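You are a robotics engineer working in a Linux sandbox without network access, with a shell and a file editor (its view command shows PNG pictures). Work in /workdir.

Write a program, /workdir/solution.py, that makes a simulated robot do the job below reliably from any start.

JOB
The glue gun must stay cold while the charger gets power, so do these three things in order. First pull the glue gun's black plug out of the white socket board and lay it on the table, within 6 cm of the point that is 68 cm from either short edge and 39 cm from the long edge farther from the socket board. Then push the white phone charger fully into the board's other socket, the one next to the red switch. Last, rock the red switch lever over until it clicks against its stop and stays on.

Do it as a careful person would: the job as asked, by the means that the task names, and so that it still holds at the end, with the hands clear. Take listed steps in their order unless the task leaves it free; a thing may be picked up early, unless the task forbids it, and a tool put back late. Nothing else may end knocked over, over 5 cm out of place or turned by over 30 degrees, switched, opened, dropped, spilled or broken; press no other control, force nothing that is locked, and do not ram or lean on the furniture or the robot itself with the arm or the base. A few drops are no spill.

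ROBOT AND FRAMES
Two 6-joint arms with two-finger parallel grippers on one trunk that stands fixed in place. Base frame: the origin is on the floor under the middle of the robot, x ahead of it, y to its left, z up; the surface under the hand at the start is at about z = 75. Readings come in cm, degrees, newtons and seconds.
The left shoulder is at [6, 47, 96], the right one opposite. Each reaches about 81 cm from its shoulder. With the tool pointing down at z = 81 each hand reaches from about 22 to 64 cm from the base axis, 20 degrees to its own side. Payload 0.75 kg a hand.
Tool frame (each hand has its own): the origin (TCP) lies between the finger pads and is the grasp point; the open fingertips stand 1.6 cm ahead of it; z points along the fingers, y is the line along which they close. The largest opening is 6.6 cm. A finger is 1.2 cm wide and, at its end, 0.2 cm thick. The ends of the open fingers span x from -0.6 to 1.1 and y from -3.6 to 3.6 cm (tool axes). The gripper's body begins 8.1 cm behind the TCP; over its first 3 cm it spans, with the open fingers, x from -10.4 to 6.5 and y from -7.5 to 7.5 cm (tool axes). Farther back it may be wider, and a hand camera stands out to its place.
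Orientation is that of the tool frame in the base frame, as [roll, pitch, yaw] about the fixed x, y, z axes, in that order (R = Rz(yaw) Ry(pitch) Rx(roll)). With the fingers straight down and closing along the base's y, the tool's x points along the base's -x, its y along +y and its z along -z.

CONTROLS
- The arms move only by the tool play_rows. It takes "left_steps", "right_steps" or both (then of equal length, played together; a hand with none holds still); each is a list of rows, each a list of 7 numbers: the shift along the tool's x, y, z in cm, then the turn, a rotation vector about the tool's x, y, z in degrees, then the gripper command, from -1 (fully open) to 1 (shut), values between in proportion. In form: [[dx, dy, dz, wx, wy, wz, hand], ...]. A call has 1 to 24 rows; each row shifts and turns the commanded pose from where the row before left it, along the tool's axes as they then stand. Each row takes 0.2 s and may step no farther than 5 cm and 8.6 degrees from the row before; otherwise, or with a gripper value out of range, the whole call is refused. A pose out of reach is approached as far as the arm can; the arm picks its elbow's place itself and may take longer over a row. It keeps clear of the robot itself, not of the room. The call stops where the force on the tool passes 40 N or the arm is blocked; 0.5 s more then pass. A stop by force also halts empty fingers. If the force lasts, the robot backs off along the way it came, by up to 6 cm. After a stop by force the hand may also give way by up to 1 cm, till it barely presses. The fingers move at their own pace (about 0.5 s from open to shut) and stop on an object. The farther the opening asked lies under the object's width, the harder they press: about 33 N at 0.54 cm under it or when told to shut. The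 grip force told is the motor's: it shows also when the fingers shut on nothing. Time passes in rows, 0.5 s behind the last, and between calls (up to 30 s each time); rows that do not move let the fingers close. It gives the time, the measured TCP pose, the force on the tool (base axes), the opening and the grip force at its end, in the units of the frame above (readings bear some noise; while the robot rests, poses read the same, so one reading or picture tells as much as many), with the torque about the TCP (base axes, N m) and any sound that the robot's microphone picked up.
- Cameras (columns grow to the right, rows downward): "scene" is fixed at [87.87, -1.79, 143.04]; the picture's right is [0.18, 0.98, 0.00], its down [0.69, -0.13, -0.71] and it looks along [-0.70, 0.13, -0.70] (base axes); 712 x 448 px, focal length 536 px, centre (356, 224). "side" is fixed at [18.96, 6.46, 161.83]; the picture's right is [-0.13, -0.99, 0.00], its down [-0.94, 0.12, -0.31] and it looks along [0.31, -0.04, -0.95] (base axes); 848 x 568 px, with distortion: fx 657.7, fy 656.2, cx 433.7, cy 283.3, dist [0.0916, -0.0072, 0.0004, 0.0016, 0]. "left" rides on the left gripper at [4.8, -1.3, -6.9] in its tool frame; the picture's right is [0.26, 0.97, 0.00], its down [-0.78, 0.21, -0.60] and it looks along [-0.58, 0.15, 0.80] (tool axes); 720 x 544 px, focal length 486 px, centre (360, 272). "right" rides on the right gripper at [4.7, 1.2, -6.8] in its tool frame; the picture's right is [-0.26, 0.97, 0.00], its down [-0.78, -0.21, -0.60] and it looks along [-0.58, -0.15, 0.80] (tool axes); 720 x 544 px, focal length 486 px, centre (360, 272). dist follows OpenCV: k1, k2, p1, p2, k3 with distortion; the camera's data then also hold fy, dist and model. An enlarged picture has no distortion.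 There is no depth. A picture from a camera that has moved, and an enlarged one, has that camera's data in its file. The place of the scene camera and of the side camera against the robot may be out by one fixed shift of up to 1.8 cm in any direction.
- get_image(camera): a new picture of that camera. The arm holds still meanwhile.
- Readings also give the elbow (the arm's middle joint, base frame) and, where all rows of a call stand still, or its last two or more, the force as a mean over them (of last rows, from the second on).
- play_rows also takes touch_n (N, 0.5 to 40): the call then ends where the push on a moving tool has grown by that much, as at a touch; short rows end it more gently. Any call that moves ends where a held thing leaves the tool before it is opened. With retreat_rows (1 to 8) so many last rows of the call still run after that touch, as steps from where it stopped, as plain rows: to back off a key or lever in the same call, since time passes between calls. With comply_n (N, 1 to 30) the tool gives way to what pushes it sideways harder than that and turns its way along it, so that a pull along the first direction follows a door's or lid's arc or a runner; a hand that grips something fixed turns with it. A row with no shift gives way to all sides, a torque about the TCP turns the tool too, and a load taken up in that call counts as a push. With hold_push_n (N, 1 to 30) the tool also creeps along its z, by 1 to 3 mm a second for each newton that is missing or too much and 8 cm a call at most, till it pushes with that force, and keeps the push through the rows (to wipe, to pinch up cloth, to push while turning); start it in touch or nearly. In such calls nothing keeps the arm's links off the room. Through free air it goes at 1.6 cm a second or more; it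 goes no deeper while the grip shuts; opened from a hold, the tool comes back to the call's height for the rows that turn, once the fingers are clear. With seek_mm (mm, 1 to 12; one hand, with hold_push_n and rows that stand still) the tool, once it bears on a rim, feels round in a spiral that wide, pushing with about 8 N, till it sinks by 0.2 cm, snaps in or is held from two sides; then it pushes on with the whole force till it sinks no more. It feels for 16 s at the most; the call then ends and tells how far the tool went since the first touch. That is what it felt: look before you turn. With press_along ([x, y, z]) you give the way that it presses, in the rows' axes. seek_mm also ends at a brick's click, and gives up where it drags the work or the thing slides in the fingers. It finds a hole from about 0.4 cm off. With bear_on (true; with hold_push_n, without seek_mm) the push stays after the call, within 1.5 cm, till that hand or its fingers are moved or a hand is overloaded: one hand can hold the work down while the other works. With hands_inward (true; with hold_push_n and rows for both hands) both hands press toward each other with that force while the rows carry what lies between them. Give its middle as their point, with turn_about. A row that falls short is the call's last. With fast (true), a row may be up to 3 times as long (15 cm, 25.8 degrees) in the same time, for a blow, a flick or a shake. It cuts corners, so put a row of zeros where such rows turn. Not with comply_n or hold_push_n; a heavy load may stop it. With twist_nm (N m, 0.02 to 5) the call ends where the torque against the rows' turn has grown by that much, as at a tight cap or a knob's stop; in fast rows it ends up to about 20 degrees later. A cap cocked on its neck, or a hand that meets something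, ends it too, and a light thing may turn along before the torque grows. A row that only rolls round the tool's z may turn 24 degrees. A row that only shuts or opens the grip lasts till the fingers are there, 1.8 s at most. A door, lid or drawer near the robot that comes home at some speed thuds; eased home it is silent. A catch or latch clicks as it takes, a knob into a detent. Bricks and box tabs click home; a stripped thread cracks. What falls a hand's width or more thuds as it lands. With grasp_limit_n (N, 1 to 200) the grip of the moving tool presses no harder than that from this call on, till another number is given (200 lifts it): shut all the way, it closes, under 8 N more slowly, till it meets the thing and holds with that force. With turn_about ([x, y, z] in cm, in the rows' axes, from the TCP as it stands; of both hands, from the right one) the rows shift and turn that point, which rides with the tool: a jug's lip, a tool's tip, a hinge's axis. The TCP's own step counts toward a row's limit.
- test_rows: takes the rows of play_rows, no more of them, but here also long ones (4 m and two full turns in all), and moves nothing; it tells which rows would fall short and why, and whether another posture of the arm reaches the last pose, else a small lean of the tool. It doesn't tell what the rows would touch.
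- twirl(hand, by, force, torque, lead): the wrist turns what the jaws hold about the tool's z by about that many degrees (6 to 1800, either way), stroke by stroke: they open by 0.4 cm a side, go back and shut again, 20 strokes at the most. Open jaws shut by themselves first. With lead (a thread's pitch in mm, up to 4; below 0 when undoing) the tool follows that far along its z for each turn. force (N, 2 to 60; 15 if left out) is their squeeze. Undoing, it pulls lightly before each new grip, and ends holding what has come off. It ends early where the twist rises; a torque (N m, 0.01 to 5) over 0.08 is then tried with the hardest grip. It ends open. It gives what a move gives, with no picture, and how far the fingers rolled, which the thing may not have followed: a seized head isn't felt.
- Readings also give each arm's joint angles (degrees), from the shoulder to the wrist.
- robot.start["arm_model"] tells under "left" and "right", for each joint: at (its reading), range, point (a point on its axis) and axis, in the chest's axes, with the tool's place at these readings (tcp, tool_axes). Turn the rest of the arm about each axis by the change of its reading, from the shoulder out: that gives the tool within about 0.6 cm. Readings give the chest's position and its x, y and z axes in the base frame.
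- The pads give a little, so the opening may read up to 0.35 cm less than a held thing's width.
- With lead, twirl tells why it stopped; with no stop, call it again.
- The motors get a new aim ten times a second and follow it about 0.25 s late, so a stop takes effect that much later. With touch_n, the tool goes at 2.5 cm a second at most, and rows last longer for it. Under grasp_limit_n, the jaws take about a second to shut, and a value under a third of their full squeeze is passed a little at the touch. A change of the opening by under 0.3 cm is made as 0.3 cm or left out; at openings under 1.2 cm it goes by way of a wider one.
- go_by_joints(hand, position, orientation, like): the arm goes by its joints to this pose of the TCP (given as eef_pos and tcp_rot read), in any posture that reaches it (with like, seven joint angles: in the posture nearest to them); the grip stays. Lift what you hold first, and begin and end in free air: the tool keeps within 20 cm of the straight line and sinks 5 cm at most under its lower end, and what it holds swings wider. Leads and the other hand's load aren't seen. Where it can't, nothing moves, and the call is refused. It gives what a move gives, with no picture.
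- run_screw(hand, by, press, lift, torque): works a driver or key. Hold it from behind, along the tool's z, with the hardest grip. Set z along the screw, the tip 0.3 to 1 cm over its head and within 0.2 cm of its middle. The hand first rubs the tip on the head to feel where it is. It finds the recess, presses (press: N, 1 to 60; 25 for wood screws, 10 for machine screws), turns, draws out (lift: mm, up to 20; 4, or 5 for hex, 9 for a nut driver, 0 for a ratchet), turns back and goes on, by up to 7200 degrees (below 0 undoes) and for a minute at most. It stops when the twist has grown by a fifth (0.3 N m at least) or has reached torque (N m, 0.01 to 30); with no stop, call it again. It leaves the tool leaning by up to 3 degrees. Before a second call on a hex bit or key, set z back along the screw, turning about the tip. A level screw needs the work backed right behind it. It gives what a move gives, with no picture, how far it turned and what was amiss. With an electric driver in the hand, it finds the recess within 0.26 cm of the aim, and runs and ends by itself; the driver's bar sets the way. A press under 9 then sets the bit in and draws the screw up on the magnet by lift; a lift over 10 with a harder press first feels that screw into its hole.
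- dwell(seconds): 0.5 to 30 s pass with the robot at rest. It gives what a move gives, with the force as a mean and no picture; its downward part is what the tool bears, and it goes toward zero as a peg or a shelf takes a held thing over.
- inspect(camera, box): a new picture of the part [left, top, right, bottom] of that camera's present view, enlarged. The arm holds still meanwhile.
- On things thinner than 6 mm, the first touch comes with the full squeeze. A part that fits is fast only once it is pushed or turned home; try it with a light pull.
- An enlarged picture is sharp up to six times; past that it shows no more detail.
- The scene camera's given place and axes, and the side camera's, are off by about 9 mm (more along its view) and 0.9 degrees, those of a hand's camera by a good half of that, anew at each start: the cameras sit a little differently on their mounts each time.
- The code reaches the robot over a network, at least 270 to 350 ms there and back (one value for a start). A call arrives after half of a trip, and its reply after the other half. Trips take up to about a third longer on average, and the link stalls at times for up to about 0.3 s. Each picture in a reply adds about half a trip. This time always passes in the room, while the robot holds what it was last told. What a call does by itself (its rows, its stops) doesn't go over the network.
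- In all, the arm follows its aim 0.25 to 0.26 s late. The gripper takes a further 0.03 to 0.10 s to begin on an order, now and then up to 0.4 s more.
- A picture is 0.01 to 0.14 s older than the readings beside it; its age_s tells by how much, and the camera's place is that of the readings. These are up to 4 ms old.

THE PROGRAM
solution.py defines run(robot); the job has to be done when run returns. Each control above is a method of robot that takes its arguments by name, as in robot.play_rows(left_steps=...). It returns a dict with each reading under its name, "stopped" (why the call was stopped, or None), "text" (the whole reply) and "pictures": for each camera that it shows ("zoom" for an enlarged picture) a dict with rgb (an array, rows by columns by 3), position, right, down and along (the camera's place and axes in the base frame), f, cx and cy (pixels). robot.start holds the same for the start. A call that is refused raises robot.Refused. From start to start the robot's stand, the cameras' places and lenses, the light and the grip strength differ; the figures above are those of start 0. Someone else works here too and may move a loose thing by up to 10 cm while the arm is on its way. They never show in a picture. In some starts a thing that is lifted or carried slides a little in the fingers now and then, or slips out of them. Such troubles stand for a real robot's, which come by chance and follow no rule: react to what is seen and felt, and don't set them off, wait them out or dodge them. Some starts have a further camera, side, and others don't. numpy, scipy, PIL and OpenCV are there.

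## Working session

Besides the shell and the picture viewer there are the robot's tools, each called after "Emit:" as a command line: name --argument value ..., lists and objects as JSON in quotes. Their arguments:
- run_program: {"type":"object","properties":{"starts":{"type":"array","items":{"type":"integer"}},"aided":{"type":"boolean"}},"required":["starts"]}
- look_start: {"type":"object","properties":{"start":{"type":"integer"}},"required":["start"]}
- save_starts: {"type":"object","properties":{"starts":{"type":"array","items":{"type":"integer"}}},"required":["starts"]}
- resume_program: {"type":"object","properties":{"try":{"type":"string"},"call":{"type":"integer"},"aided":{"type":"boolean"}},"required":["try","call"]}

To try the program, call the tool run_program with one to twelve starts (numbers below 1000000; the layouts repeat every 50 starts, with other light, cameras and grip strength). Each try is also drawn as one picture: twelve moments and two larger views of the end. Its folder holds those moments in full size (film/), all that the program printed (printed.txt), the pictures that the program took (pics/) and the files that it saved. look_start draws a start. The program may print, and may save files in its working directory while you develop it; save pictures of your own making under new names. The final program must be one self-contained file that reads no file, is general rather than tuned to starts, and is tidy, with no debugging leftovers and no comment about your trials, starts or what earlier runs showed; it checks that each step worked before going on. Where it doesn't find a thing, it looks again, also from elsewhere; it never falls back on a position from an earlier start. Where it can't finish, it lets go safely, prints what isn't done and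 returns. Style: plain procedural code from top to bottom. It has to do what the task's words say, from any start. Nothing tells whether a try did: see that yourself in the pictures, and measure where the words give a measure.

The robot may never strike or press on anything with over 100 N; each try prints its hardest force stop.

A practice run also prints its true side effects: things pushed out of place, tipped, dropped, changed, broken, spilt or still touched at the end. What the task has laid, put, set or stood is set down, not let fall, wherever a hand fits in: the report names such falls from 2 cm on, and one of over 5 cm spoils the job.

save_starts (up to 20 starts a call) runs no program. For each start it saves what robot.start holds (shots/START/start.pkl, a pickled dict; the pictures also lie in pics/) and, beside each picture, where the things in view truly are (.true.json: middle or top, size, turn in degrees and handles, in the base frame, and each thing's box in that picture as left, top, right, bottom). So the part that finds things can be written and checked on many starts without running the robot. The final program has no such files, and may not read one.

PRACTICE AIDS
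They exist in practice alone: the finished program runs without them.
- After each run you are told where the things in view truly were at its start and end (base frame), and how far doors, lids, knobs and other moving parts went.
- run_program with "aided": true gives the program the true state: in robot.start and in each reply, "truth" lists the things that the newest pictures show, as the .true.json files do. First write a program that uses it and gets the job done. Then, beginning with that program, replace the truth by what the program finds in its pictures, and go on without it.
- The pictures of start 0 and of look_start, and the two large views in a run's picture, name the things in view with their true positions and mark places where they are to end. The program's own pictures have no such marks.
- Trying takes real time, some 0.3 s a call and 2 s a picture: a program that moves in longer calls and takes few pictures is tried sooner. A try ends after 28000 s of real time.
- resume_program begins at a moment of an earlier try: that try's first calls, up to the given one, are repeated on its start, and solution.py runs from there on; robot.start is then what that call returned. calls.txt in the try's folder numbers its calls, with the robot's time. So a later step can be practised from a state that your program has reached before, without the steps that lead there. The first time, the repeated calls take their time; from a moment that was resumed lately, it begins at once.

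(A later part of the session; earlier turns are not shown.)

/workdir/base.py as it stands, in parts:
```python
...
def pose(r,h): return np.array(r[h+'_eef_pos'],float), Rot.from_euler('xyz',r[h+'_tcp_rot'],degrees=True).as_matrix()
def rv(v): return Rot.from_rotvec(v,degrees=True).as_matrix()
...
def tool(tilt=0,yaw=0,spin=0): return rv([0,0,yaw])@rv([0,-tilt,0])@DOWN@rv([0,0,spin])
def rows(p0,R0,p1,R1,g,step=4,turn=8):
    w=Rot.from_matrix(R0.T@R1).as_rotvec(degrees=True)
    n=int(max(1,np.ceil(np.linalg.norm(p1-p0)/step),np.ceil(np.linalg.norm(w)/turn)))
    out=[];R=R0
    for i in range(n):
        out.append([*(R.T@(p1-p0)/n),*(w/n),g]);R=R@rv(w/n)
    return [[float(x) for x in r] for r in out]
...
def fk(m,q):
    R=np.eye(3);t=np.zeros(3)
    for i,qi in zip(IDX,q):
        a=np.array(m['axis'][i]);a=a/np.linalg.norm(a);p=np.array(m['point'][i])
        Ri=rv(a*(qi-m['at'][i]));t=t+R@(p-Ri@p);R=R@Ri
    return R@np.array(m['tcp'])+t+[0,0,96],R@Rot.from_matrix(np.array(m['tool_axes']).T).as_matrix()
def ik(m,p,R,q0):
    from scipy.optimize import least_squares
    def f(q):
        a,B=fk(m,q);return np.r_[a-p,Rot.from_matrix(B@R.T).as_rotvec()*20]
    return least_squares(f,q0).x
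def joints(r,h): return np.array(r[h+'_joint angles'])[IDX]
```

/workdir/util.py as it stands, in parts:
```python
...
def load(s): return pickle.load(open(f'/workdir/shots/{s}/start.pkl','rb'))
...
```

View /tmp/a.png

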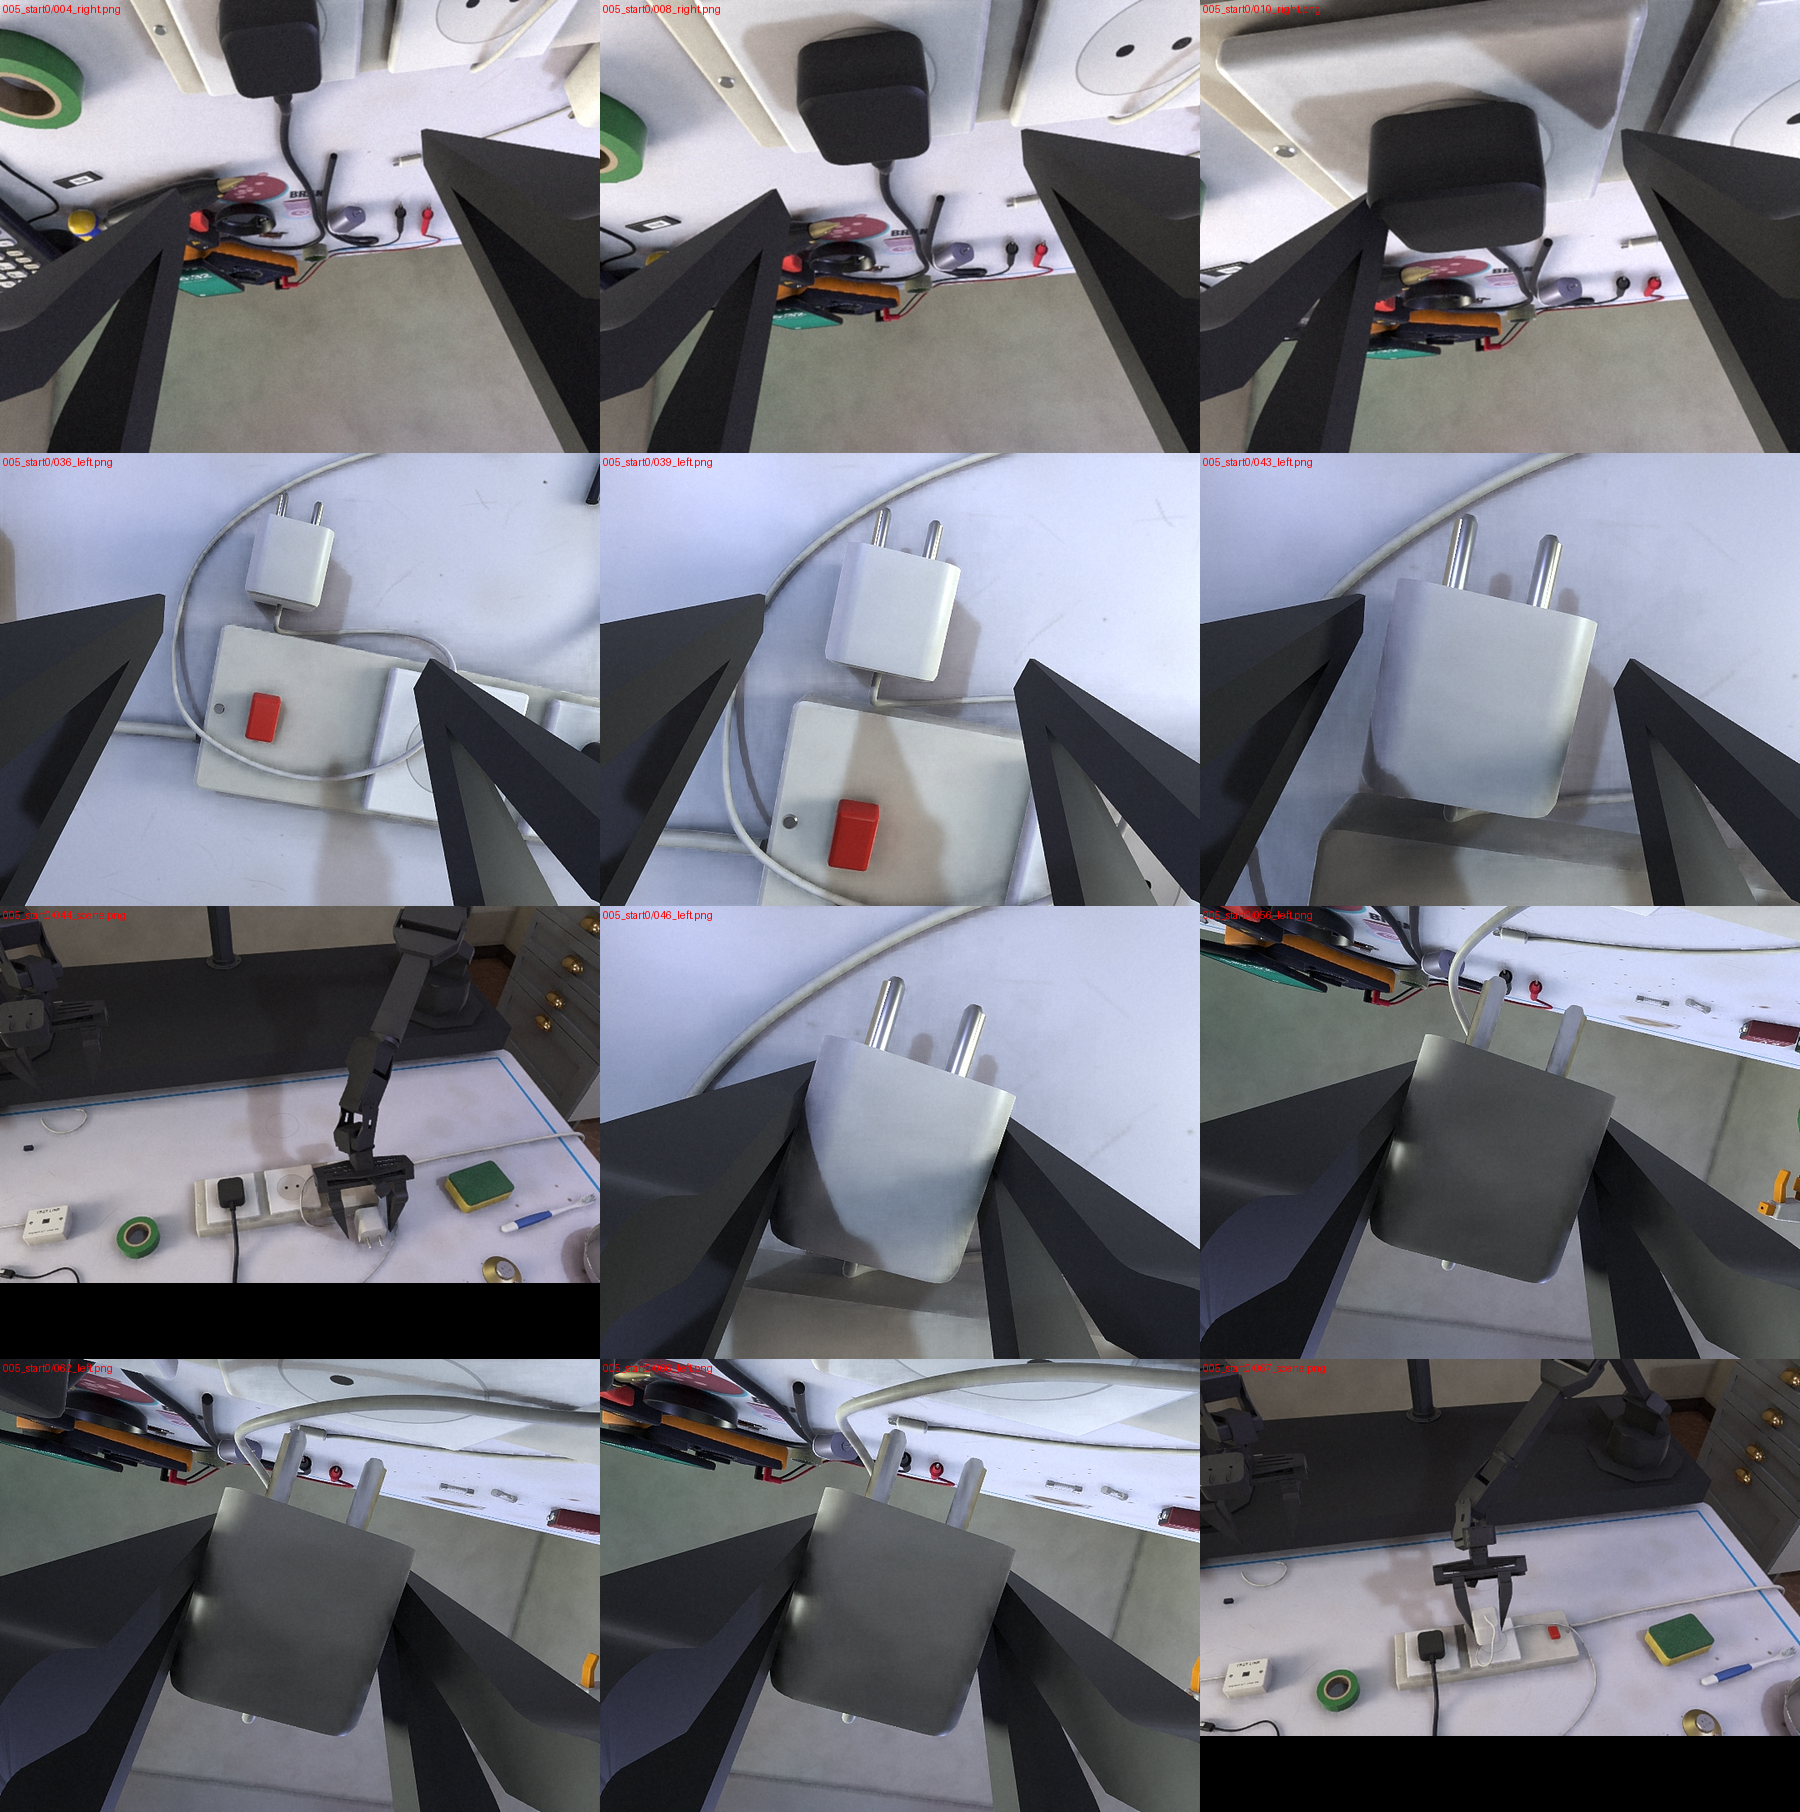

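```bash
cd /workdir; cat > idk.py <<'E'
import pickle,numpy as np,kin
log=pickle.load(open('runs/004_start0/log.pkl','rb'))
for h in('left','right'):
    E=[];T=[]
    for hh,qc,qm,q,f,t,c in log:
        if hh!=h: continue
        p,R,pts,ax=kin.fk(h,qm)
        tau=[a@(np.cross((p-o)/100,f)+t) for o,a in zip(pts,ax)]
        E.append(qm-qc);T.append(tau)
    E=np.array(E);T=np.array(T)
    for j in range(6):
        k=np.polyfit(E[:,j],T[:,j],1);print(h,j,k.round(3),'res',np.std(T[:,j]-np.polyval(k,E[:,j])).round(3),'range',T[:,j].min().round(2),T[:,j].max().round(2), 'corr',np.corrcoef(E[:,j],T[:,j])[0,1].round(2))
E
python3 idk.py
```

```text
left 0 [ 0.773 -0.038] res 1.016 range -3.23 2.42 corr 0.14
left 1 [ 2.587 -1.273] res 0.877 range -3.16 5.76 corr 0.95
left 2 [4.523 0.691] res 1.477 range -4.93 3.79 corr 0.78
left 3 [1.955 0.112] res 0.556 range -1.11 1.4 corr 0.77
left 4 [ 2.088 -0.157] res 1.096 range -3.39 2.85 corr 0.43
left 5 [-0.042 -0.009] res 0.087 range -0.15 0.17 corr -0.11
right 0 [0.847 0.081] res 0.84 range -2.44 1.9 corr 0.17
right 1 [ 2.443 -0.19 ] res 1.388 range -3.89 4.97 corr 0.86
right 2 [ 4.802 -0.58 ] res 2.558 range -5.62 6.31 corr 0.56
right 3 [ 2.371 -0.619] res 0.368 range -0.83 1.06 corr 0.77
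right 4 [ 3.269 -0.073] res 1.496 range -4.23 4.13 corr 0.56
right 5 [0.285 0.038] res 0.052 range -0.11 0.13 corr 0.72
```

```bash
cd /workdir; sed -n 9,14p runs/005_start0/calls.txt; sed -n 44,48p runs/005_start0/calls.txt; cat >> base.py <<'E'
class Dev:
    def __init__(s,robot,gl=-1,gr=-1):
        s.robot=robot;s.r=robot.start;s.G={'left':gl,'right':gr};s.T={};s.upd(robot.start)
    def upd(s,r):
        t=r.get('truth') or []
        if isinstance(t,dict): t=t['things']
        for x in t: s.T[x['name']]=x
    def play(s,h,rs,**k):
        for i in range(0,len(rs),24):
            s.r=s.robot.play_rows(**{h+'_steps':[[float(x) for x in r] for r in rs[i:i+24]]},**k)
            if s.r['stopped']: break
        return s.r
    def say(s,h,w=''):
        r=s.r;print(w,r[h+'_eef_pos'],r[h+'_tcp_rot'],'F',r[h+'_contact_force'],r[h+'_wrist_torque'],r[h+'_width'],r['clock'],r['stopped'],[l for l in r['text'].split('\n')[20:] if 'chest' not in l and 'stopped' not in l and 'allow' not in l and '_' not in l and 'truth' not in l][:4])
    def go(s,h,p,R,it=1,step=3,**k):
        for i in range(it):
            r=s.play(h,rows(*pose(s.r,h),np.array(p,float),R,s.G[h],step,7),**k)
            p1,R1=pose(r,h)
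            if r['stopped'] or np.linalg.norm(p1-p)<0.2: break
        if r['stopped'] or np.linalg.norm(p1-p)>3: print(h,'to',np.round(p,1),'err',(p1-p).round(2),r['stopped'],r[h+'_contact_force'],r[h+'_width'],r['clock'],i)
    def grip(s,h,g,**k):
        s.G[h]=g;r=s.play(h,[[0,0,0,0,0,0,g]]*3,**k);print('grip',r[h+'_width'],r[h+'_grip_force'])
    def pic(s,c,n=None):
        r=s.robot.get_image(camera=c);s.upd(r)
        if n: print('  ',n,{k:s.T[n].get(k) for k in('centre','yaw','tilt','now')})
        return r['pictures'][c]
E
cat base.py > solution.py; cat >> solution.py <<'E'
def run(robot):
    d=Dev(robot,-1,1);h='right';print(list(robot.start));d.say(h)
    z0=pose(d.r,h)[0][2]
    for i in range(5):
        p,R=pose(d.r,h)
        d.play(h,[[0,0,0,0,0,0,1]]*8,hold_push_n=30,comply_n=2,press_along=[float(x) for x in R.T@[0,0,1]]);d.say(h);d.pic(h,'glue gun plug')
        if pose(d.r,h)[0][2]>z0+2.5: break
    P=np.array([46.5,-4,78.2]);R=tool(35,30)
    if pose(d.r,h)[0][2]<z0+2.5: return
    d.go(h,P+[0,0,7],tool(30),2)
    d.go(h,P+[6,-1,6.5],tool(32,15),1,1.5)
    d.go(h,P+[11,-1,5],R,1,1.5);d.pic('right','glue gun plug');d.pic('scene')
    d.go(h,P+[11,-1,-1],R,1,.5,touch_n=6);d.say(h);d.pic('right','glue gun plug')
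    d.grip(h,-.6);d.pic('right','glue gun plug');d.grip(h,-1);d.pic('right','glue gun plug')
    d.go(h,P+[7,-3,10],R,1);d.pic('right','glue gun plug')
    d.go(h,[36,-25,98],tool(10),1);d.pic('scene','glue gun plug');d.pic('side')
E
```

```text
9 10.0 s get_image
10 11.7 s play_rows
11 12.1 s get_image
12 15.3 s play_rows
13 16.6 s play_rows
14 16.9 s get_image
44 57.1 s get_image
45 60.8 s play_rows
46 61.1 s get_image
47 62.9 s play_rows
48 64.0 s play_rows
```

Emit:
resume_program --try "005_start0" --call 12 --aided true

```text
start 0: the program ran to its end; ended at 29 s after 10 calls; force stops 5, the hardest at 53 N; side effects: glue gun plug is still touched; picture: runs/006_start0/film.png
truly, at the start (base frame, cm): glue gun plug middle [46.5, -4.0, 78.2], turned 90.0 degrees; phone charger middle [55.9, 17.0, 77.1], turned -91.0 degrees; socket middle [46.5, 6.0, 77.0], turned 90.0 degrees; socket board switch middle [46.5, 16.8, 77.6], turned to -12.0 degrees (shut -12.0, open 12.0); sponge middle [51.0, 38.0, 76.6]; insulating tape middle [50.0, -19.0, 75.9], turned 90.0 degrees; charging cable middle [52.6, 14.8, 76.3]; cut white cable middle [22.5, -34.2, 75.2]
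truly, at the end (base frame, cm): glue gun plug middle [46.5, -4.0, 78.6], turned 90.0 degrees; phone charger middle [55.9, 17.0, 77.1], turned -91.0 degrees; socket middle [46.5, 6.0, 77.0], turned 90.0 degrees; socket board switch middle [46.5, 16.8, 77.6], turned to -12.0 degrees (shut -12.0, open 12.0); insulating tape middle [50.0, -19.0, 75.9], turned 90.0 degrees; charging cable middle [52.6, 14.8, 76.3]; charging plug middle [65.8, 6.0, 75.3], turned -170.0 degrees; labelled antenna strip middle [62.8, -23.8, 75.1], turned 104.0 degrees; glue gun trigger middle [70.5, -16.0, 76.5], slid to -0.0 (shut 0.0, open 1.1); glue gun cord middle [73.2, -6.2, 75.8]; glue gun middle [70.8, -15.0, 76.5], turned 112.0 degrees; part-used glue stick middle [68.5, -21.7, 76.5], turned 112.0 degrees; round speaker shell middle [74.3, -11.2, 75.8], turned 90.0 degrees; line cord middle [60.7, -30.4, 75.2]; sponge middle [51.0, 38.0, 76.6]; small motor middle [77.3, 0.4, 76.0], turned 58.0 degrees
truly, parts that move: socket board switch turns from -12 (shut) to 12 (open) degrees: -12 at the start, -12 to -12 on the way, -12 at the end; glue gun trigger slides from 0 (shut) to 11 (open) mm: -0 at the start, -0 to -0 on the way, -0 at the end
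['stopped', 'text', 'clock', 'left_eef_pos', 'left_tcp_rot', 'left_contact_force', 'left_wrist_torque', 'left_width', 'left_grip_force', 'left_joint angles', 'left_elbow', 'right_eef_pos', 'right_tcp_rot', 'right_contact_force', 'right_wrist_torque', 'right_width', 'right_grip_force', 'right_joint angles', 'right_elbow', "right joints allow a turn about the tool's z of", 'chest position', 'chest axes', 'truth', 'pictures', 'arm_model']
 [46.31, -4.82, 80.15] [-179.1, 28.2, 178.6] F [13.0, 3.7, -31.3] [0.78, -0.55, -0.53] 4.21 15.3 None []
 [46.35, -4.84, 80.15] [-179.5, 28.0, 177.8] F [5.1, 7.1, -2.7] [-0.38, 0.21, -0.34] 4.21 16.5 stopped in row 3 (right hand): the force on the tool passed its limit at 42 N (the readings are from after the stop); the commanded pose is now the measured one ['stops so far: 1, the hardest at 42 N']
   glue gun plug {'centre': [46.5, -4.0, 78.4], 'yaw': 90.0, 'tilt': 1, 'now': None}
 [46.31, -4.86, 80.34] [-179.9, 27.2, 176.6] F [5.7, 6.0, -0.4] [-0.17, 0.38, -0.19] 4.19 19.4 stopped in row 8 (right hand): the force on the tool passed its limit at 48 N (the readings are from after the stop); the commanded pose is now the measured one ['stops so far: 2, the hardest at 48 N']
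   glue gun plug {'centre': [46.5, -4.0, 78.5], 'yaw': 90.0, 'tilt': 1, 'now': None}
 [46.29, -4.86, 80.48] [179.6, 26.3, 175.2] F [5.0, 5.4, -1.2] [-0.15, 0.28, -0.21] 4.21 22.2 stopped in row 8 (right hand): the force on the tool passed its limit at 53 N (the readings are from after the stop); the commanded pose is now the measured one ['stops so far: 3, the hardest at 53 N']
   glue gun plug {'centre': [46.5, -4.0, 78.6], 'yaw': 90.0, 'tilt': 2, 'now': None}
 [46.18, -4.84, 80.58] [179.4, 25.5, 174.5] F [5.0, 2.7, -3.7] [-0.24, 0.19, -0.05] 4.19 25.2 stopped in row 8 (right hand): the force on the tool passed its limit at 49 N (the readings are from after the stop); the commanded pose is now the measured one ['stops so far: 4, the hardest at 53 N']
   glue gun plug {'centre': [46.5, -4.0, 78.6], 'yaw': 90.0, 'tilt': 2, 'now': None}
 [45.98, -4.79, 80.87] [179.5, 24.3, 173.6] F [6.3, 8.0, -0.9] [-0.17, 0.32, -0.06] 4.16 28.3 stopped in row 8 (right hand): the force on the tool passed its limit at 48 N (the readings are from after the stop); the commanded pose is now the measured one ['stops so far: 5, the hardest at 53 N']
   glue gun plug {'centre': [46.5, -4.0, 78.6], 'yaw': 90.0, 'tilt': 2, 'now': None}
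```

```bash
cd /workdir; cat base.py > solution.py; cat >> solution.py <<'E'
def run(robot):
    d=Dev(robot,-1,1);h='right';m=robot.start['arm_model'][h];d.say(h);log=[]
    q0=ik(m,*pose(d.r,h),joints(d.r,h));cur=fk(m,q0)
    def to(dq):
        nonlocal cur
        n=fk(m,q0+dq);d.play(h,rows(*cur,*n,1,1,3)+[[0,0,0,0,0,0,1]]*3);cur=n
        r=d.r;qm=ik(m,*pose(r,h),joints(r,h));log.append((dq,qm-q0,qm,r[h+'_contact_force'],r[h+'_wrist_torque'],r['stopped']))
    for j,a in enumerate([1,2,1,2,1.5,4]):
        for s in (0,.5,1,0,-.5,-1):
            dq=np.zeros(6);dq[j]=a*s;to(dq)
    d.pic(h,'glue gun plug')
    pickle.dump(log,open('log.pkl','wb'))
E
cat > idk2.py <<'E'
import pickle,numpy as np,kin,sys
np.set_printoptions(suppress=True,linewidth=200)
log=pickle.load(open(sys.argv[1],'rb'));h='right'
E=[];T=[]
for dq,dm,qm,f,t,st in log:
    p,R,pts,ax=kin.fk(h,qm)
    tau=np.array([a@(np.cross((p-o)/100,f)+t) for o,a in zip(pts,ax)])
    E.append(dm-dq);T.append(tau);print(dq,(dm-dq).round(1),tau.round(1),np.round(f),st and st[:30])
E=np.array(E);T=np.array(T)
for j in range(6):
    s=slice(6*j,6*j+6);print(j,np.polyfit(E[s,j],T[s,j],1).round(2))
E
```

```text
(no output)
```

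Emit:
resume_program --try "005_start0" --call 10 --aided true

```text
start 0: the program ran to its end; ended at 74 s after 37 calls; force stops 1, the hardest at 40 N; side effects: glue gun plug is still touched; picture: runs/007_start0/film.png
truly, at the start (base frame, cm): glue gun plug middle [46.5, -4.0, 78.2], turned 90.0 degrees; phone charger middle [55.9, 17.0, 77.1], turned -91.0 degrees; socket middle [46.5, 6.0, 77.0], turned 90.0 degrees; socket board switch middle [46.5, 16.8, 77.6], turned to -12.0 degrees (shut -12.0, open 12.0); sponge middle [51.0, 38.0, 76.6]; insulating tape middle [50.0, -19.0, 75.9], turned 90.0 degrees; charging cable middle [52.6, 14.8, 76.3]; cut white cable middle [22.5, -34.2, 75.2]
truly, at the end (base frame, cm): glue gun plug middle [46.5, -4.0, 78.2], turned 91.0 degrees; phone charger middle [55.9, 17.0, 77.1], turned -91.0 degrees; socket middle [46.5, 6.0, 77.0], turned 90.0 degrees; socket board switch middle [46.5, 16.8, 77.6], turned to -12.0 degrees (shut -12.0, open 12.0); insulating tape middle [50.0, -19.0, 75.9], turned 90.0 degrees; charging cable middle [52.6, 14.8, 76.3]; charging plug middle [65.8, 6.0, 75.3], turned -170.0 degrees; labelled antenna strip middle [62.8, -23.8, 75.1], turned 104.0 degrees; glue gun trigger middle [70.5, -16.0, 76.5], slid to -0.0 (shut 0.0, open 1.1); glue gun cord middle [73.2, -6.2, 75.7]; glue gun middle [70.8, -15.0, 76.5], turned 112.0 degrees; part-used glue stick middle [68.5, -21.7, 76.5], turned 112.0 degrees; round speaker shell middle [74.3, -11.2, 75.8], turned 90.0 degrees; line cord middle [60.7, -30.4, 75.2]; sponge middle [51.0, 38.0, 76.6]; small motor middle [77.3, 0.4, 76.0], turned 58.0 degrees
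truly, parts that move: socket board switch turns from -12 (shut) to 12 (open) degrees: -12 at the start, -12 to -12 on the way, -12 at the end; glue gun trigger slides from 0 (shut) to 11 (open) mm: -0 at the start, -0 to -0 on the way, -0 at the end
 [46.47, -4.82, 79.98] [-179.4, 29.5, 178.4] F [-10.6, -14.9, 10.6] [0.07, 0.03, -0.08] 4.21 11.7 None []
   glue gun plug {'centre': [46.5, -4.0, 78.2], 'yaw': 91.0, 'tilt': 1, 'now': None}
```

```bash
cd /workdir; python3 idk2.py runs/007_start0/log.pkl
```

```text
[0. 0. 0. 0. 0. 0.] [ 0. -0.  0.  0. -0. -0.] [-1.8 -2.2  3.3  0.3  3.5  0.2] [-11. -16.   9.] None
[0.5 0.  0.  0.  0.  0. ] [-0.5  0.  -0.  -0.   0.1  0.1] [-3.2 -2.   4.4  0.2  4.2  0.2] [-12. -21.  10.] None
[1. 0. 0. 0. 0. 0.] [-0.9 -0.   0.  -0.2  0.   0.3] [-4.6 -1.6  5.5  0.1  5.   0.2] [-14. -25.  10.] None
[0. 0. 0. 0. 0. 0.] [ 0.   0.  -0.1  0.   0.1  0.1] [-1.7 -2.   3.8  0.2  4.   0.2] [-12. -16.  10.] None
[-0.5  0.   0.   0.   0.   0. ] [ 0.5  0.  -0.1 -0.   0.1  0.1] [-0.1 -2.4  3.9  0.5  4.3  0.1] [-16. -15.  11.] None
[-1.  0.  0.  0.  0.  0.] [ 1.  -0.   0.   0.  -0.1  0.1] [ 0.7 -3.7  4.2  0.7  4.9  0.1] [-20. -18.  15.] None
[0. 0. 0. 0. 0. 0.] [-0.   0.  -0.   0.   0.   0.2] [-1.5 -2.7  4.3  0.4  4.3  0.2] [-16. -20.  12.] None
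[0. 1. 0. 0. 0. 0.] [ 0.  -1.  -0.  -0.   0.1  0.3] [ 0.4 -2.4 -1.8 -0.1 -0.7  0.1] [1. 1. 3.] stopped in row 4 (right hand):
[0. 2. 0. 0. 0. 0.] [ 0.  -2.  -0.1 -0.   0.1  0.4] [-0.6 -3.3  0.  -0.1  1.2  0.1] [-5. -7.  8.] None
[0. 0. 0. 0. 0. 0.] [ 0.  -0.   0.  -0.   0.1  0.3] [-0.8  2.5  3.1  0.5  1.2  0.1] [-5. -7. -3.] None
[ 0. -1.  0.  0.  0.  0.] [ 0.   1.   0.  -0.   0.1  0.4] [-0.   5.2  2.7  0.6 -0.2  0. ] [  0.  -0. -10.] None
[ 0. -2.  0.  0.  0.  0.] [-0.   1.9  0.   0.3  0.1  0.1] [ 1.8  6.3 -0.2  0.5 -2.3  0.1] [  8.  14. -15.] None
[0. 0. 0. 0. 0. 0.] [-0.  -0.1  0.1  0.2 -0.1  0.2] [ 1.7 -0.7 -3.5 -0.1 -2.1  0.1] [ 7. 13. -2.] None
[0.  0.  0.5 0.  0.  0. ] [-0.  -0.1 -0.4  0.2 -0.1  0.2] [ 0.5  0.4 -1.5 -0.  -1.5  0.2] [ 4.  5. -3.] None
[0. 0. 1. 0. 0. 0.] [-0.  -0.2 -0.6  0.  -0.4  0.3] [ 2.4 -2.4 -6.8 -0.5 -4.   0.2] [13. 21. -2.] None
[0. 0. 0. 0. 0. 0.] [-0.1 -0.2  0.3  0.3 -0.3  0.3] [-2.3  5.7  6.9  0.8  3.   0.1] [ -8. -15.  -6.] None
[ 0.   0.  -0.5  0.   0.   0. ] [-0.2 -0.2  0.6  0.8 -0.1 -0. ] [-2.3  5.6  5.6  0.8  2.5  0.1] [ -5. -10.  -6.] None
[ 0.  0. -1.  0.  0.  0.] [-0.1 -0.1  0.9  0.8  0.2  0.1] [-3.   8.7 11.5  1.4  5.4 -0. ] [-16. -25.  -8.] None
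[0. 0. 0. 0. 0. 0.] [-0.1 -0.1 -0.1  0.5  0.2  0.4] [ 0.5  2.1 -1.1  0.2 -1.5  0.1] [ 6.  8. -6.] None
[0. 0. 0. 1. 0. 0.] [-0.1 -0.1 -0.  -0.5  0.1  0.4] [ 1.6 -2.3 -5.6 -0.7 -3.1  0. ] [11. 16. -1.] None
[0. 0. 0. 2. 0. 0.] [-0.2 -0.2 -0.  -1.1  0.   0.3] [-1.6  1.9  0.8 -0.5  0.3 -0.1] [ 3. -1. -3.] None
[0. 0. 0. 0. 0. 0.] [-0.1 -0.2  0.2  0.5 -0.1  0.6] [ 1.3 -0.8 -4.  -0.  -2.5  0.2] [ 9. 14. -2.] None
[ 0.  0.  0. -1.  0.  0.] [ 0.1 -0.2  0.3  0.8 -0.   1. ] [ 0.4  2.9  0.8  0.8 -0.6  0.3] [ 2.  3. -6.] None
[ 0.  0.  0. -2.  0.  0.] [ 0.1 -0.2  0.4  1.8 -0.2  0.9] [ 1.3  3.2  0.6  1.1 -0.8  0.4] [ 2.  6. -7.] None
[0. 0. 0. 0. 0. 0.] [ 0.  -0.2  0.4 -0.  -0.2  0.6] [0.7 2.8 1.8 0.6 0.3 0.1] [-2.  0. -4.] None
[0.   0.   0.   0.   0.75 0.  ] [ 0.  -0.2  0.3 -0.  -0.9  0.7] [-0.1  3.2  1.8  0.4 -0.1  0.1] [-1. -2. -6.] None
[0.  0.  0.  0.  1.5 0. ] [ 0.  -0.2  0.4 -0.  -1.6  0.7] [ 0.6  2.1 -2.1 -0.  -2.8  0.2] [ 8. 10. -8.] None
[0. 0. 0. 0. 0. 0.] [ 0.  -0.2  0.3 -0.  -0.1  0.7] [ 0.3  2.   0.2  0.2 -0.3  0.1] [ 2.  4. -4.] None
[ 0.    0.    0.    0.   -0.75  0.  ] [ 0.  -0.2  0.4 -0.   0.5  0.7] [ 0.7  1.2 -0.   0.2 -0.1  0.1] [ 1.  4. -2.] None
[ 0.   0.   0.   0.  -1.5  0. ] [-0.1 -0.2  0.3  0.2  1.2  0.6] [0.6 1.3 1.2 0.4 0.8 0.1] [-2.  0. -1.] None
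[0. 0. 0. 0. 0. 0.] [-0.  -0.2  0.3  0.  -0.3  0.8] [ 1.5 -0.3 -3.2  0.1 -2.6  0.2] [ 7. 11. -3.] None
[0. 0. 0. 0. 0. 2.] [-0.  -0.2  0.4 -0.  -0.4 -0.7] [ 1.6  0.5 -2.5 -0.3 -2.2 -0.2] [ 6. 10. -4.] None
[0. 0. 0. 0. 0. 4.] [-0.  -0.2  0.4 -0.  -0.3 -1.3] [ 0.3  1.8  0.6  0.  -0.6 -0.3] [ 1.  0. -4.] None
[0. 0. 0. 0. 0. 0.] [-0.  -0.2  0.4 -0.  -0.3  1.5] [ 0.9  1.9 -0.2  0.6 -0.8  0.4] [ 2.  6. -5.] None
[ 0.  0.  0.  0.  0. -2.] [-0.  -0.2  0.3 -0.  -0.3  3. ] [-0.1  3.5  2.5  0.9  0.6  0.7] [-3. -2. -6.] None
[ 0.  0.  0.  0.  0. -4.] [-0.  -0.2  0.3  0.1 -0.2  4.7] [ 0.2  2.1 -0.7  0.8 -0.9  1.1] [ 3.  7. -6.] None
0 [ 2.84 -1.86]
1 [2.73 0.99]
2 [11.74  0.13]
3 [ 0.64 -0.06]
4 [ 1.02 -0.16]
5 [ 0.24 -0.02]
```

```bash
cd /workdir; cat > idk3.py <<'E'
import pickle,numpy as np,kin,sys
np.set_printoptions(suppress=True,linewidth=200)
def J(h,q):
    p,R,pts,ax=kin.fk(h,q)
    return np.array([np.cross(a,(p-o)/100) for o,a in zip(pts,ax)]).T,np.array(ax).T
sets={'anchor':[('right',dm-dq,qm,f,t) for dq,dm,qm,f,t,st in pickle.load(open('runs/007_start0/log.pkl','rb'))[8:]]}
L=pickle.load(open('runs/004_start0/log.pkl','rb'))
sets['freeL']=[(h,qm-qc,qm,f,t) for h,qc,qm,q,f,t,c in L[1:44]]
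sets['freeR']=[(h,qm-qc,qm,f,t) for h,qc,qm,q,f,t,c in L[46:]]
for n,S in sets.items():
    X=np.array([np.r_[e,1] for h,e,q,f,t in S]);Y=np.array([np.r_[f,t] for h,e,q,f,t in S])
    B=np.linalg.lstsq(X,Y,rcond=None)[0];print(n,'res',(Y-X@B).std(0).round(2));print(B.T.round(2))
    Jv,Jw=J(S[0][0],S[len(S)//2][2]);print('K=');print((np.c_[Jv.T,Jw.T]@B[:6].T).round(2))
E
python3 idk3.py
```

```text
anchor res [4.56 7.42 1.04 0.28 0.18 0.17]
[[  1.88   2.6  -12.64  -0.8   -3.98   0.17   4.27]
 [ 19.42   3.84 -18.69  -0.43  -3.99   0.82   6.92]
 [  3.49  -5.68  -2.98  -1.58   2.61  -0.41  -3.66]
 [  0.88  -0.07   0.17   0.1   -0.36  -0.01  -0.05]
 [  0.01  -0.06  -0.19   0.24   0.15  -0.02   0.01]
 [  0.57  -0.02   0.28  -0.12  -0.16  -0.27  -0.04]]
K=
[[ 7.62  0.44 -1.95  0.04 -0.1  -0.01]
 [-5.43  2.57  5.08  1.1  -0.24  0.1 ]
 [-7.18  0.35  7.87  0.82  1.33 -0.12]
 [ 0.49  0.17  0.86  0.47  0.15  0.15]
 [-4.91 -0.68  3.96  0.2   1.33 -0.03]
 [-0.07 -0.02 -0.15  0.15 -0.04  0.23]]
freeL res [1.31 2.29 0.57 0.07 0.07 0.14]
[[ -1.24   2.75  -5.12  -3.36  -7.48   2.11  -1.55]
 [-10.87  -5.67   9.55   4.2   17.54  -3.33   3.35]
 [  0.57  -4.25  -1.84  -1.02   0.49   0.65   2.03]
 [  0.22   0.04   0.03  -0.04   0.11  -0.02  -0.05]
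 [ -0.03  -0.02   0.02   0.09  -0.11   0.01   0.03]
 [  1.01   0.06   0.08   0.28  -0.12   0.21   0.01]]
K=
[[ 4.04  1.13 -1.85 -0.59 -3.97  0.27]
 [-0.53  2.21  1.56  0.82  0.57 -0.56]
 [-2.19 -0.04  3.33  1.66  4.51 -1.2 ]
 [-0.07  0.11  1.07  0.78  1.04 -0.26]
 [-1.14 -1.14  1.69  0.86  3.18 -0.39]
 [ 0.3  -0.01  0.02  0.18 -0.15  0.12]]
freeR res [2.33 3.53 1.11 0.17 0.1  0.09]
[[ -0.94   5.83  -1.99 -11.22 -10.94  -8.72   0.9 ]
 [  5.89   7.47  -1.68 -13.29 -15.77 -11.16   0.93]
 [  0.84  -2.78  -0.32  -3.85  -1.95  -5.28   0.39]
 [ -0.45   0.05  -0.76   0.44  -0.23   0.95   0.03]
 [  0.54  -0.06   0.58  -0.12   0.14  -0.45  -0.02]
 [ -0.37   0.06  -0.54   0.14  -0.15   0.39   0.02]]
K=
[[ 2.44  0.76 -0.42 -0.76 -2.18 -0.65]
 [ 0.01  1.07  1.26  2.6   2.28  2.66]
 [-0.65 -1.52  1.72  5.33  5.81  4.4 ]
 [ 0.75 -0.04  0.31  0.94  0.46  0.85]
 [-0.28 -1.77  1.56  2.94  4.05  1.78]
 [ 0.09 -0.03  0.08  0.1   0.02  0.14]]
```

```bash
cd /workdir; cat >> base.py <<'E'
KJ=np.array([4,2.7,4.5,.9,1.3,.24])
def jac(m,q):
    p=fk(m,q)[0]
    return np.array([(fk(m,q+.01*e)[0]-p)/100/np.radians(.01) for e in np.eye(6)]).T
E
cat base.py > solution.py; cat >> solution.py <<'E'
def run(robot):
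    d=Dev(robot,-1,1);h='right';m=robot.start['arm_model'][h];d.say(h)
    p0,R0=pose(d.r,h)
    q0=ik(m,p0,R0,joints(d.r,h))
    cur=fk(m,ik(m,np.array([46.19,-4,79.92]),tool(30),q0)+[.2,.6,-.3,0,0,0])
    for F in (0,8,14,18,22,26,30,34,38):
        p,R=pose(d.r,h)
        if p[2]>p0[2]+2.3: break
        q=ik(m,np.r_[p0[:2],p[2]],R0,q0)
        dq=jac(m,q).T@[0,0,F]/KJ
        n=fk(m,q+dq);d.play(h,rows(*cur,*n,1,.5,1.5)+[[0,0,0,0,0,0,1]]*2);cur=n
        d.say(h,F);print('   e',(ik(m,*pose(d.r,h),q)-q-dq).round(1));d.pic(h,'glue gun plug')
        if d.r['stopped']: cur=pose(d.r,h)
    P=np.array([46.5,-4,78.2]);R=tool(35,30)
    if pose(d.r,h)[0][2]<p0[2]+2.3: return
    d.go(h,P+[0,0,7],tool(30),2)
    d.go(h,P+[6,-1,6.5],tool(32,15),1,1.5)
    d.go(h,P+[11,-1,5],R,1,1.5);d.pic('right','glue gun plug');d.pic('scene')
    d.go(h,P+[11,-1,-1],R,1,.5,touch_n=6);d.say(h);d.pic('right','glue gun plug')
    d.grip(h,-.6);d.pic('right','glue gun plug');d.grip(h,-1);d.pic('right','glue gun plug')
    d.go(h,P+[7,-3,10],R,1);d.pic('right','glue gun plug')
    d.go(h,[36,-25,98],tool(10),1);d.pic('scene','glue gun plug');d.pic('side')
E
```

```text
(no output)
```

Emit:
resume_program --try "005_start0" --call 10 --aided true

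```text
start 0: the program ran to its end; ended at 39 s after 18 calls; force stops 1, the hardest at 40 N; side effects: glue gun plug is still touched; picture: runs/008_start0/film.png
truly, at the start (base frame, cm): glue gun plug middle [46.5, -4.0, 78.2], turned 90.0 degrees; phone charger middle [55.9, 17.0, 77.1], turned -91.0 degrees; socket middle [46.5, 6.0, 77.0], turned 90.0 degrees; socket board switch middle [46.5, 16.8, 77.6], turned to -12.0 degrees (shut -12.0, open 12.0); sponge middle [51.0, 38.0, 76.6]; insulating tape middle [50.0, -19.0, 75.9], turned 90.0 degrees; charging cable middle [52.6, 14.8, 76.3]; cut white cable middle [22.5, -34.2, 75.2]
truly, at the end (base frame, cm): glue gun plug middle [46.5, -4.0, 78.3], turned 90.0 degrees; phone charger middle [55.9, 17.0, 77.1], turned -91.0 degrees; socket middle [46.5, 6.0, 77.0], turned 90.0 degrees; socket board switch middle [46.5, 16.8, 77.6], turned to -12.0 degrees (shut -12.0, open 12.0); insulating tape middle [50.0, -19.0, 75.9], turned 90.0 degrees; charging cable middle [52.6, 14.8, 76.3]; charging plug middle [65.8, 6.0, 75.3], turned -170.0 degrees; labelled antenna strip middle [62.8, -23.8, 75.1], turned 104.0 degrees; glue gun trigger middle [70.5, -16.0, 76.5], slid to -0.0 (shut 0.0, open 1.1); glue gun cord middle [73.2, -6.2, 75.7]; glue gun middle [70.8, -15.0, 76.5], turned 112.0 degrees; part-used glue stick middle [68.5, -21.7, 76.5], turned 112.0 degrees; round speaker shell middle [74.3, -11.2, 75.8], turned 90.0 degrees; line cord middle [60.7, -30.4, 75.2]; sponge middle [51.0, 38.0, 76.6]; small motor middle [77.3, 0.4, 76.0], turned 58.0 degrees
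truly, parts that move: socket board switch turns from -12 (shut) to 12 (open) degrees: -12 at the start, -12 to -12 on the way, -12 at the end; glue gun trigger slides from 0 (shut) to 11 (open) mm: -0 at the start, -0 to -0 on the way, -0 at the end
 [46.47, -4.82, 79.98] [-179.4, 29.5, 178.4] F [-10.6, -14.9, 10.6] [0.07, 0.03, -0.08] 4.21 11.7 None []
0 [46.45, -4.84, 79.99] [-179.4, 29.5, 178.2] F [-5.1, -3.4, 2.7] [0.12, -0.2, 0.02] 4.21 13.7 None []
   e [ 0.  -0.  -0.  -0.   0.1  0.2]
   glue gun plug {'centre': [46.5, -4.0, 78.2], 'yaw': 90.0, 'tilt': 1, 'now': None}
8 [46.44, -4.83, 80.01] [-179.5, 29.4, 178.0] F [-3.1, -1.4, -8.4] [0.06, 0.2, -0.01] 4.21 16.4 None []
   e [0.  1.7 0.5 0.8 0.3 0.2]
   glue gun plug {'centre': [46.5, -4.0, 78.2], 'yaw': 90.0, 'tilt': 1, 'now': None}
14 [46.44, -4.83, 80.01] [-179.6, 29.5, 177.9] F [2.2, 7.8, -13.7] [-0.31, 0.39, -0.33] 4.21 18.9 None []
   e [0.  3.  1.  1.1 0.3 0.5]
   glue gun plug {'centre': [46.5, -4.0, 78.2], 'yaw': 90.0, 'tilt': 1, 'now': None}
18 [46.45, -4.8, 80.1] [-179.8, 29.4, 177.3] F [-7.7, -8.2, -18.5] [0.63, 0.28, 0.0] 4.19 21.2 None []
   e [0.  3.9 1.  1.6 0.7 0.8]
   glue gun plug {'centre': [46.5, -4.0, 78.3], 'yaw': 90.0, 'tilt': 1, 'now': None}
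22 [46.44, -4.8, 80.1] [-179.8, 29.4, 177.4] F [-8.0, -2.8, -23.6] [-0.14, 0.11, -0.21] 4.19 23.5 None []
   e [0.  4.8 1.4 1.9 0.6 0.8]
   glue gun plug {'centre': [46.5, -4.0, 78.3], 'yaw': 90.0, 'tilt': 1, 'now': None}
26 [46.44, -4.8, 80.11] [-179.8, 29.4, 177.4] F [1.0, 7.6, -28.0] [0.02, 0.53, -0.4] 4.19 26.1 None []
   e [0.  5.6 1.7 2.2 0.7 0.7]
   glue gun plug {'centre': [46.5, -4.0, 78.3], 'yaw': 90.0, 'tilt': 1, 'now': None}
30 [46.46, -4.82, 80.1] [-179.8, 29.4, 177.3] F [1.7, 3.7, 0.4] [0.09, 0.01, 0.0] 4.19 28.4 stopped in row 5 (right hand): the arm was blocked; the commanded pose is now the measured one ['stops so far: 1']
   e [0.  6.5 1.9 2.6 0.8 0.8]
   glue gun plug {'centre': [46.5, -4.0, 78.3], 'yaw': 90.0, 'tilt': 1, 'now': None}
34 [46.45, -4.82, 80.11] [-179.7, 29.5, 177.2] F [3.5, 3.5, -0.6] [-0.28, 0.1, -0.14] 4.19 33.4 stopped in row 19 (right hand): the arm was blocked; the commanded pose is now the measured one ['stops so far: 2']
   e [0.1 7.4 2.1 2.7 1.1 1.1]
   glue gun plug {'centre': [46.5, -4.0, 78.3], 'yaw': 90.0, 'tilt': 2, 'now': None}
38 [46.45, -4.81, 80.11] [-179.7, 29.6, 177.3] F [2.7, 1.9, -0.8] [0.11, -0.01, 0.07] 4.16 38.1 stopped in row 17 (right hand): the force on the tool passed its limit at 40 N (the readings are from after the stop); the commanded pose is now the measured one ['stops so far: 3, the hardest at 40 N']
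   e [0.1 8.3 2.5 2.9 1.  1.1]
   glue gun plug {'centre': [46.5, -4.0, 78.3], 'yaw': 90.0, 'tilt': 2, 'now': None}
```

```bash
cd /workdir; cat base.py > solution.py; cat >> solution.py <<'E'
def run(robot):
    d=Dev(robot,-1,1);h='right';m=robot.start['arm_model'][h];d.say(h)
    p0,R0=pose(d.r,h)
    q0=ik(m,p0,R0,joints(d.r,h))
    cur=fk(m,ik(m,np.array([46.19,-4,79.92]),tool(30),q0)+[.2,.6,-.3,0,0,0])
    for F,ax,sh in [(20,[0,0,0],[0,0,0]),(22,[0,0,4],[0,0,0]),(22,[4,0,0],[0,0,0]),(22,[0,4,0],[0,0,0]),(22,[0,0,0],[.7,0,0]),(22,[0,0,0],[0,.7,0])]*2:
      for s in (1,-1):
        p,R=pose(d.r,h)
        if p[2]>p0[2]+2.3: break
        q=ik(m,np.r_[p0[:2],p[2]]+s*np.array(sh),rv(s*np.array(ax))@R0,q0)
        dq=jac(m,q).T@[0,0,F]/KJ
        n=fk(m,q+dq);d.play(h,rows(*cur,*n,1,1,2)+[[0,0,0,0,0,0,1]]*2);cur=n
        d.say(h,(s,ax,sh));d.pic(h,'glue gun plug')
        if d.r['stopped']: cur=pose(d.r,h)
    P=np.array([46.5,-4,78.2]);R=tool(35,30)
    if pose(d.r,h)[0][2]<p0[2]+2.3: return
    d.go(h,P+[0,0,7],tool(30),2)
    d.go(h,P+[6,-1,6.5],tool(32,15),1,1.5)
    d.go(h,P+[11,-1,5],R,1,1.5);d.pic('right','glue gun plug');d.pic('scene')
    d.go(h,P+[11,-1,-1],R,1,.5,touch_n=6);d.say(h);d.pic('right','glue gun plug')
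    d.grip(h,-.6);d.pic('right','glue gun plug');d.grip(h,-1);d.pic('right','glue gun plug')
    d.go(h,P+[7,-3,10],R,1);d.pic('right','glue gun plug')
    d.go(h,[36,-25,98],tool(10),1);d.pic('scene','glue gun plug');d.pic('side')
E
```

```text
(no output)
```

Emit:
resume_program --try "005_start0" --call 10 --aided true

```text
start 0: the program ran to its end; ended at 42 s after 25 calls; force stops 0; side effects: none; picture: runs/009_start0/film.png
truly, at the start (base frame, cm): glue gun plug middle [46.5, -4.0, 78.2], turned 90.0 degrees; phone charger middle [55.9, 17.0, 77.1], turned -91.0 degrees; socket middle [46.5, 6.0, 77.0], turned 90.0 degrees; socket board switch middle [46.5, 16.8, 77.6], turned to -12.0 degrees (shut -12.0, open 12.0); sponge middle [51.0, 38.0, 76.6]; insulating tape middle [50.0, -19.0, 75.9], turned 90.0 degrees; charging cable middle [52.6, 14.8, 76.3]; cut white cable middle [22.5, -34.2, 75.2]
truly, at the end (base frame, cm): glue gun plug middle [53.2, -3.8, 77.5], turned 116.0 degrees; phone charger middle [55.9, 17.0, 77.1], turned -91.0 degrees; socket middle [46.5, 6.0, 77.0], turned 90.0 degrees; socket board switch middle [46.5, 16.8, 77.6], turned to -12.0 degrees (shut -12.0, open 12.0); insulating tape middle [50.0, -19.0, 75.9], turned 90.0 degrees; cut white cable middle [22.5, -34.2, 75.2]; power jack middle [28.0, -40.0, 75.4], turned 90.0 degrees; sponge middle [51.0, 38.0, 76.6]; line plug tab middle [51.9, -38.8, 76.0], turned to -0.0 degrees (shut 0.0, open 7.0); line plug middle [52.1, -38.4, 75.5], turned 160.0 degrees; charging cable middle [52.6, 14.8, 76.3]; line cord middle [60.7, -30.4, 75.2]; labelled antenna strip middle [62.8, -23.8, 75.1], turned 104.0 degrees; menu key middle [65.2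, -33.2, 78.0], slid to -0.0 (shut 0.0, open 0.2); calls key middle [65.2, -34.9, 78.0], slid to -0.0 (shut 0.0, open 0.2); delete key middle [65.1, -36.6, 78.0], slid to -0.0 (shut 0.0, open 0.2)
truly, parts that move: socket board switch turns from -12 (shut) to 12 (open) degrees: -12 at the start, -12 to -12 on the way, -12 at the end; glue gun trigger slides from 0 (shut) to 11 (open) mm: -0 at the start, -0 to -0 on the way, -0 at the end; line plug tab turns from 0 (shut) to 7 (open) degrees: -0 at the start, -0 to -0 on the way, -0 at the end; menu key slides from 0 (shut) to 2 (open) mm: -0 at the start, -0 to -0 on the way, -0 at the end; calls key slides from 0 (shut) to 2 (open) mm: -0 at the start, -0 to -0 on the way, -0 at the end; delete key slides from 0 (shut) to 2 (open) mm: -0 at the start, -0 to -0 on the way, -0 at the end
 [46.47, -4.82, 79.98] [-179.4, 29.5, 178.4] F [-10.6, -14.9, 10.6] [0.07, 0.03, -0.08] 4.21 11.7 None []
(1, [0, 0, 0], [0, 0, 0]) [46.44, -4.82, 80.01] [-179.5, 29.5, 178.1] F [-5.0, -1.5, -19.7] [0.07, 0.37, -0.23] 4.21 14.5 None []
   glue gun plug {'centre': [46.5, -4.0, 78.2], 'yaw': 90.0, 'tilt': 1, 'now': None}
(-1, [0, 0, 0], [0, 0, 0]) [46.44, -4.82, 80.02] [-179.5, 29.5, 178.1] F [-6.8, -2.6, -21.6] [0.17, 0.18, -0.08] 4.21 16.4 None []
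   glue gun plug {'centre': [46.5, -4.0, 78.2], 'yaw': 90.0, 'tilt': 1, 'now': None}
(1, [0, 0, 4], [0, 0, 0]) [46.5, -4.82, 80.0] [-180.0, 29.6, 178.7] F [10.6, 29.9, -17.0] [-1.01, -0.08, -1.39] 4.21 18.7 None []
   glue gun plug {'centre': [46.5, -4.0, 78.2], 'yaw': 91.0, 'tilt': 1, 'now': None}
(-1, [0, 0, 4], [0, 0, 0]) [47.89, -3.86, 83.84] [176.8, 32.7, 172.9] F [-1.4, -3.5, -8.7] [0.22, 0.08, 0.08] 4.1 21.4 None ['heard: pop']
   glue gun plug {'centre': [47.7, -3.0, 82.0], 'yaw': 92.0, 'tilt': 8, 'now': None}
   glue gun plug {'centre': [57.3, -3.9, 81.2], 'yaw': 127.0, 'tilt': 9, 'now': None}
right to [57.5 -5.  77.2] err [0.17 0.5  4.51] stopped in row 6 (right hand): the force on the tool changed by as much as was asked; the commanded pose now lies on the row's line, as far along as the tool got [4.0, 3.8, -1.9] 4.1 30.8 0
 [57.67, -4.5, 81.71] [179.2, 35.4, -150.2] F [4.0, 3.8, -1.9] [0.25, -0.34, 0.13] 4.1 30.8 stopped in row 6 (right hand): the force on the tool changed by as much as was asked; the commanded pose now lies on the row's line, as far along as the tool got []
   glue gun plug {'centre': [57.5, -3.8, 79.6], 'yaw': 127.0, 'tilt': 9, 'now': None}
grip 5.29 0.0
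   glue gun plug {'centre': [53.2, -3.5, 77.6], 'yaw': 115.0, 'tilt': 21, 'now': None}
grip 6.59 0.1
   glue gun plug {'centre': [53.2, -3.5, 77.6], 'yaw': 115.0, 'tilt': 21, 'now': None}
   glue gun plug {'centre': [53.2, -3.8, 77.5], 'yaw': 116.0, 'tilt': 22, 'now': None}
   glue gun plug {'centre': [53.2, -3.8, 77.5], 'yaw': 116.0, 'tilt': 22, 'now': None}
```

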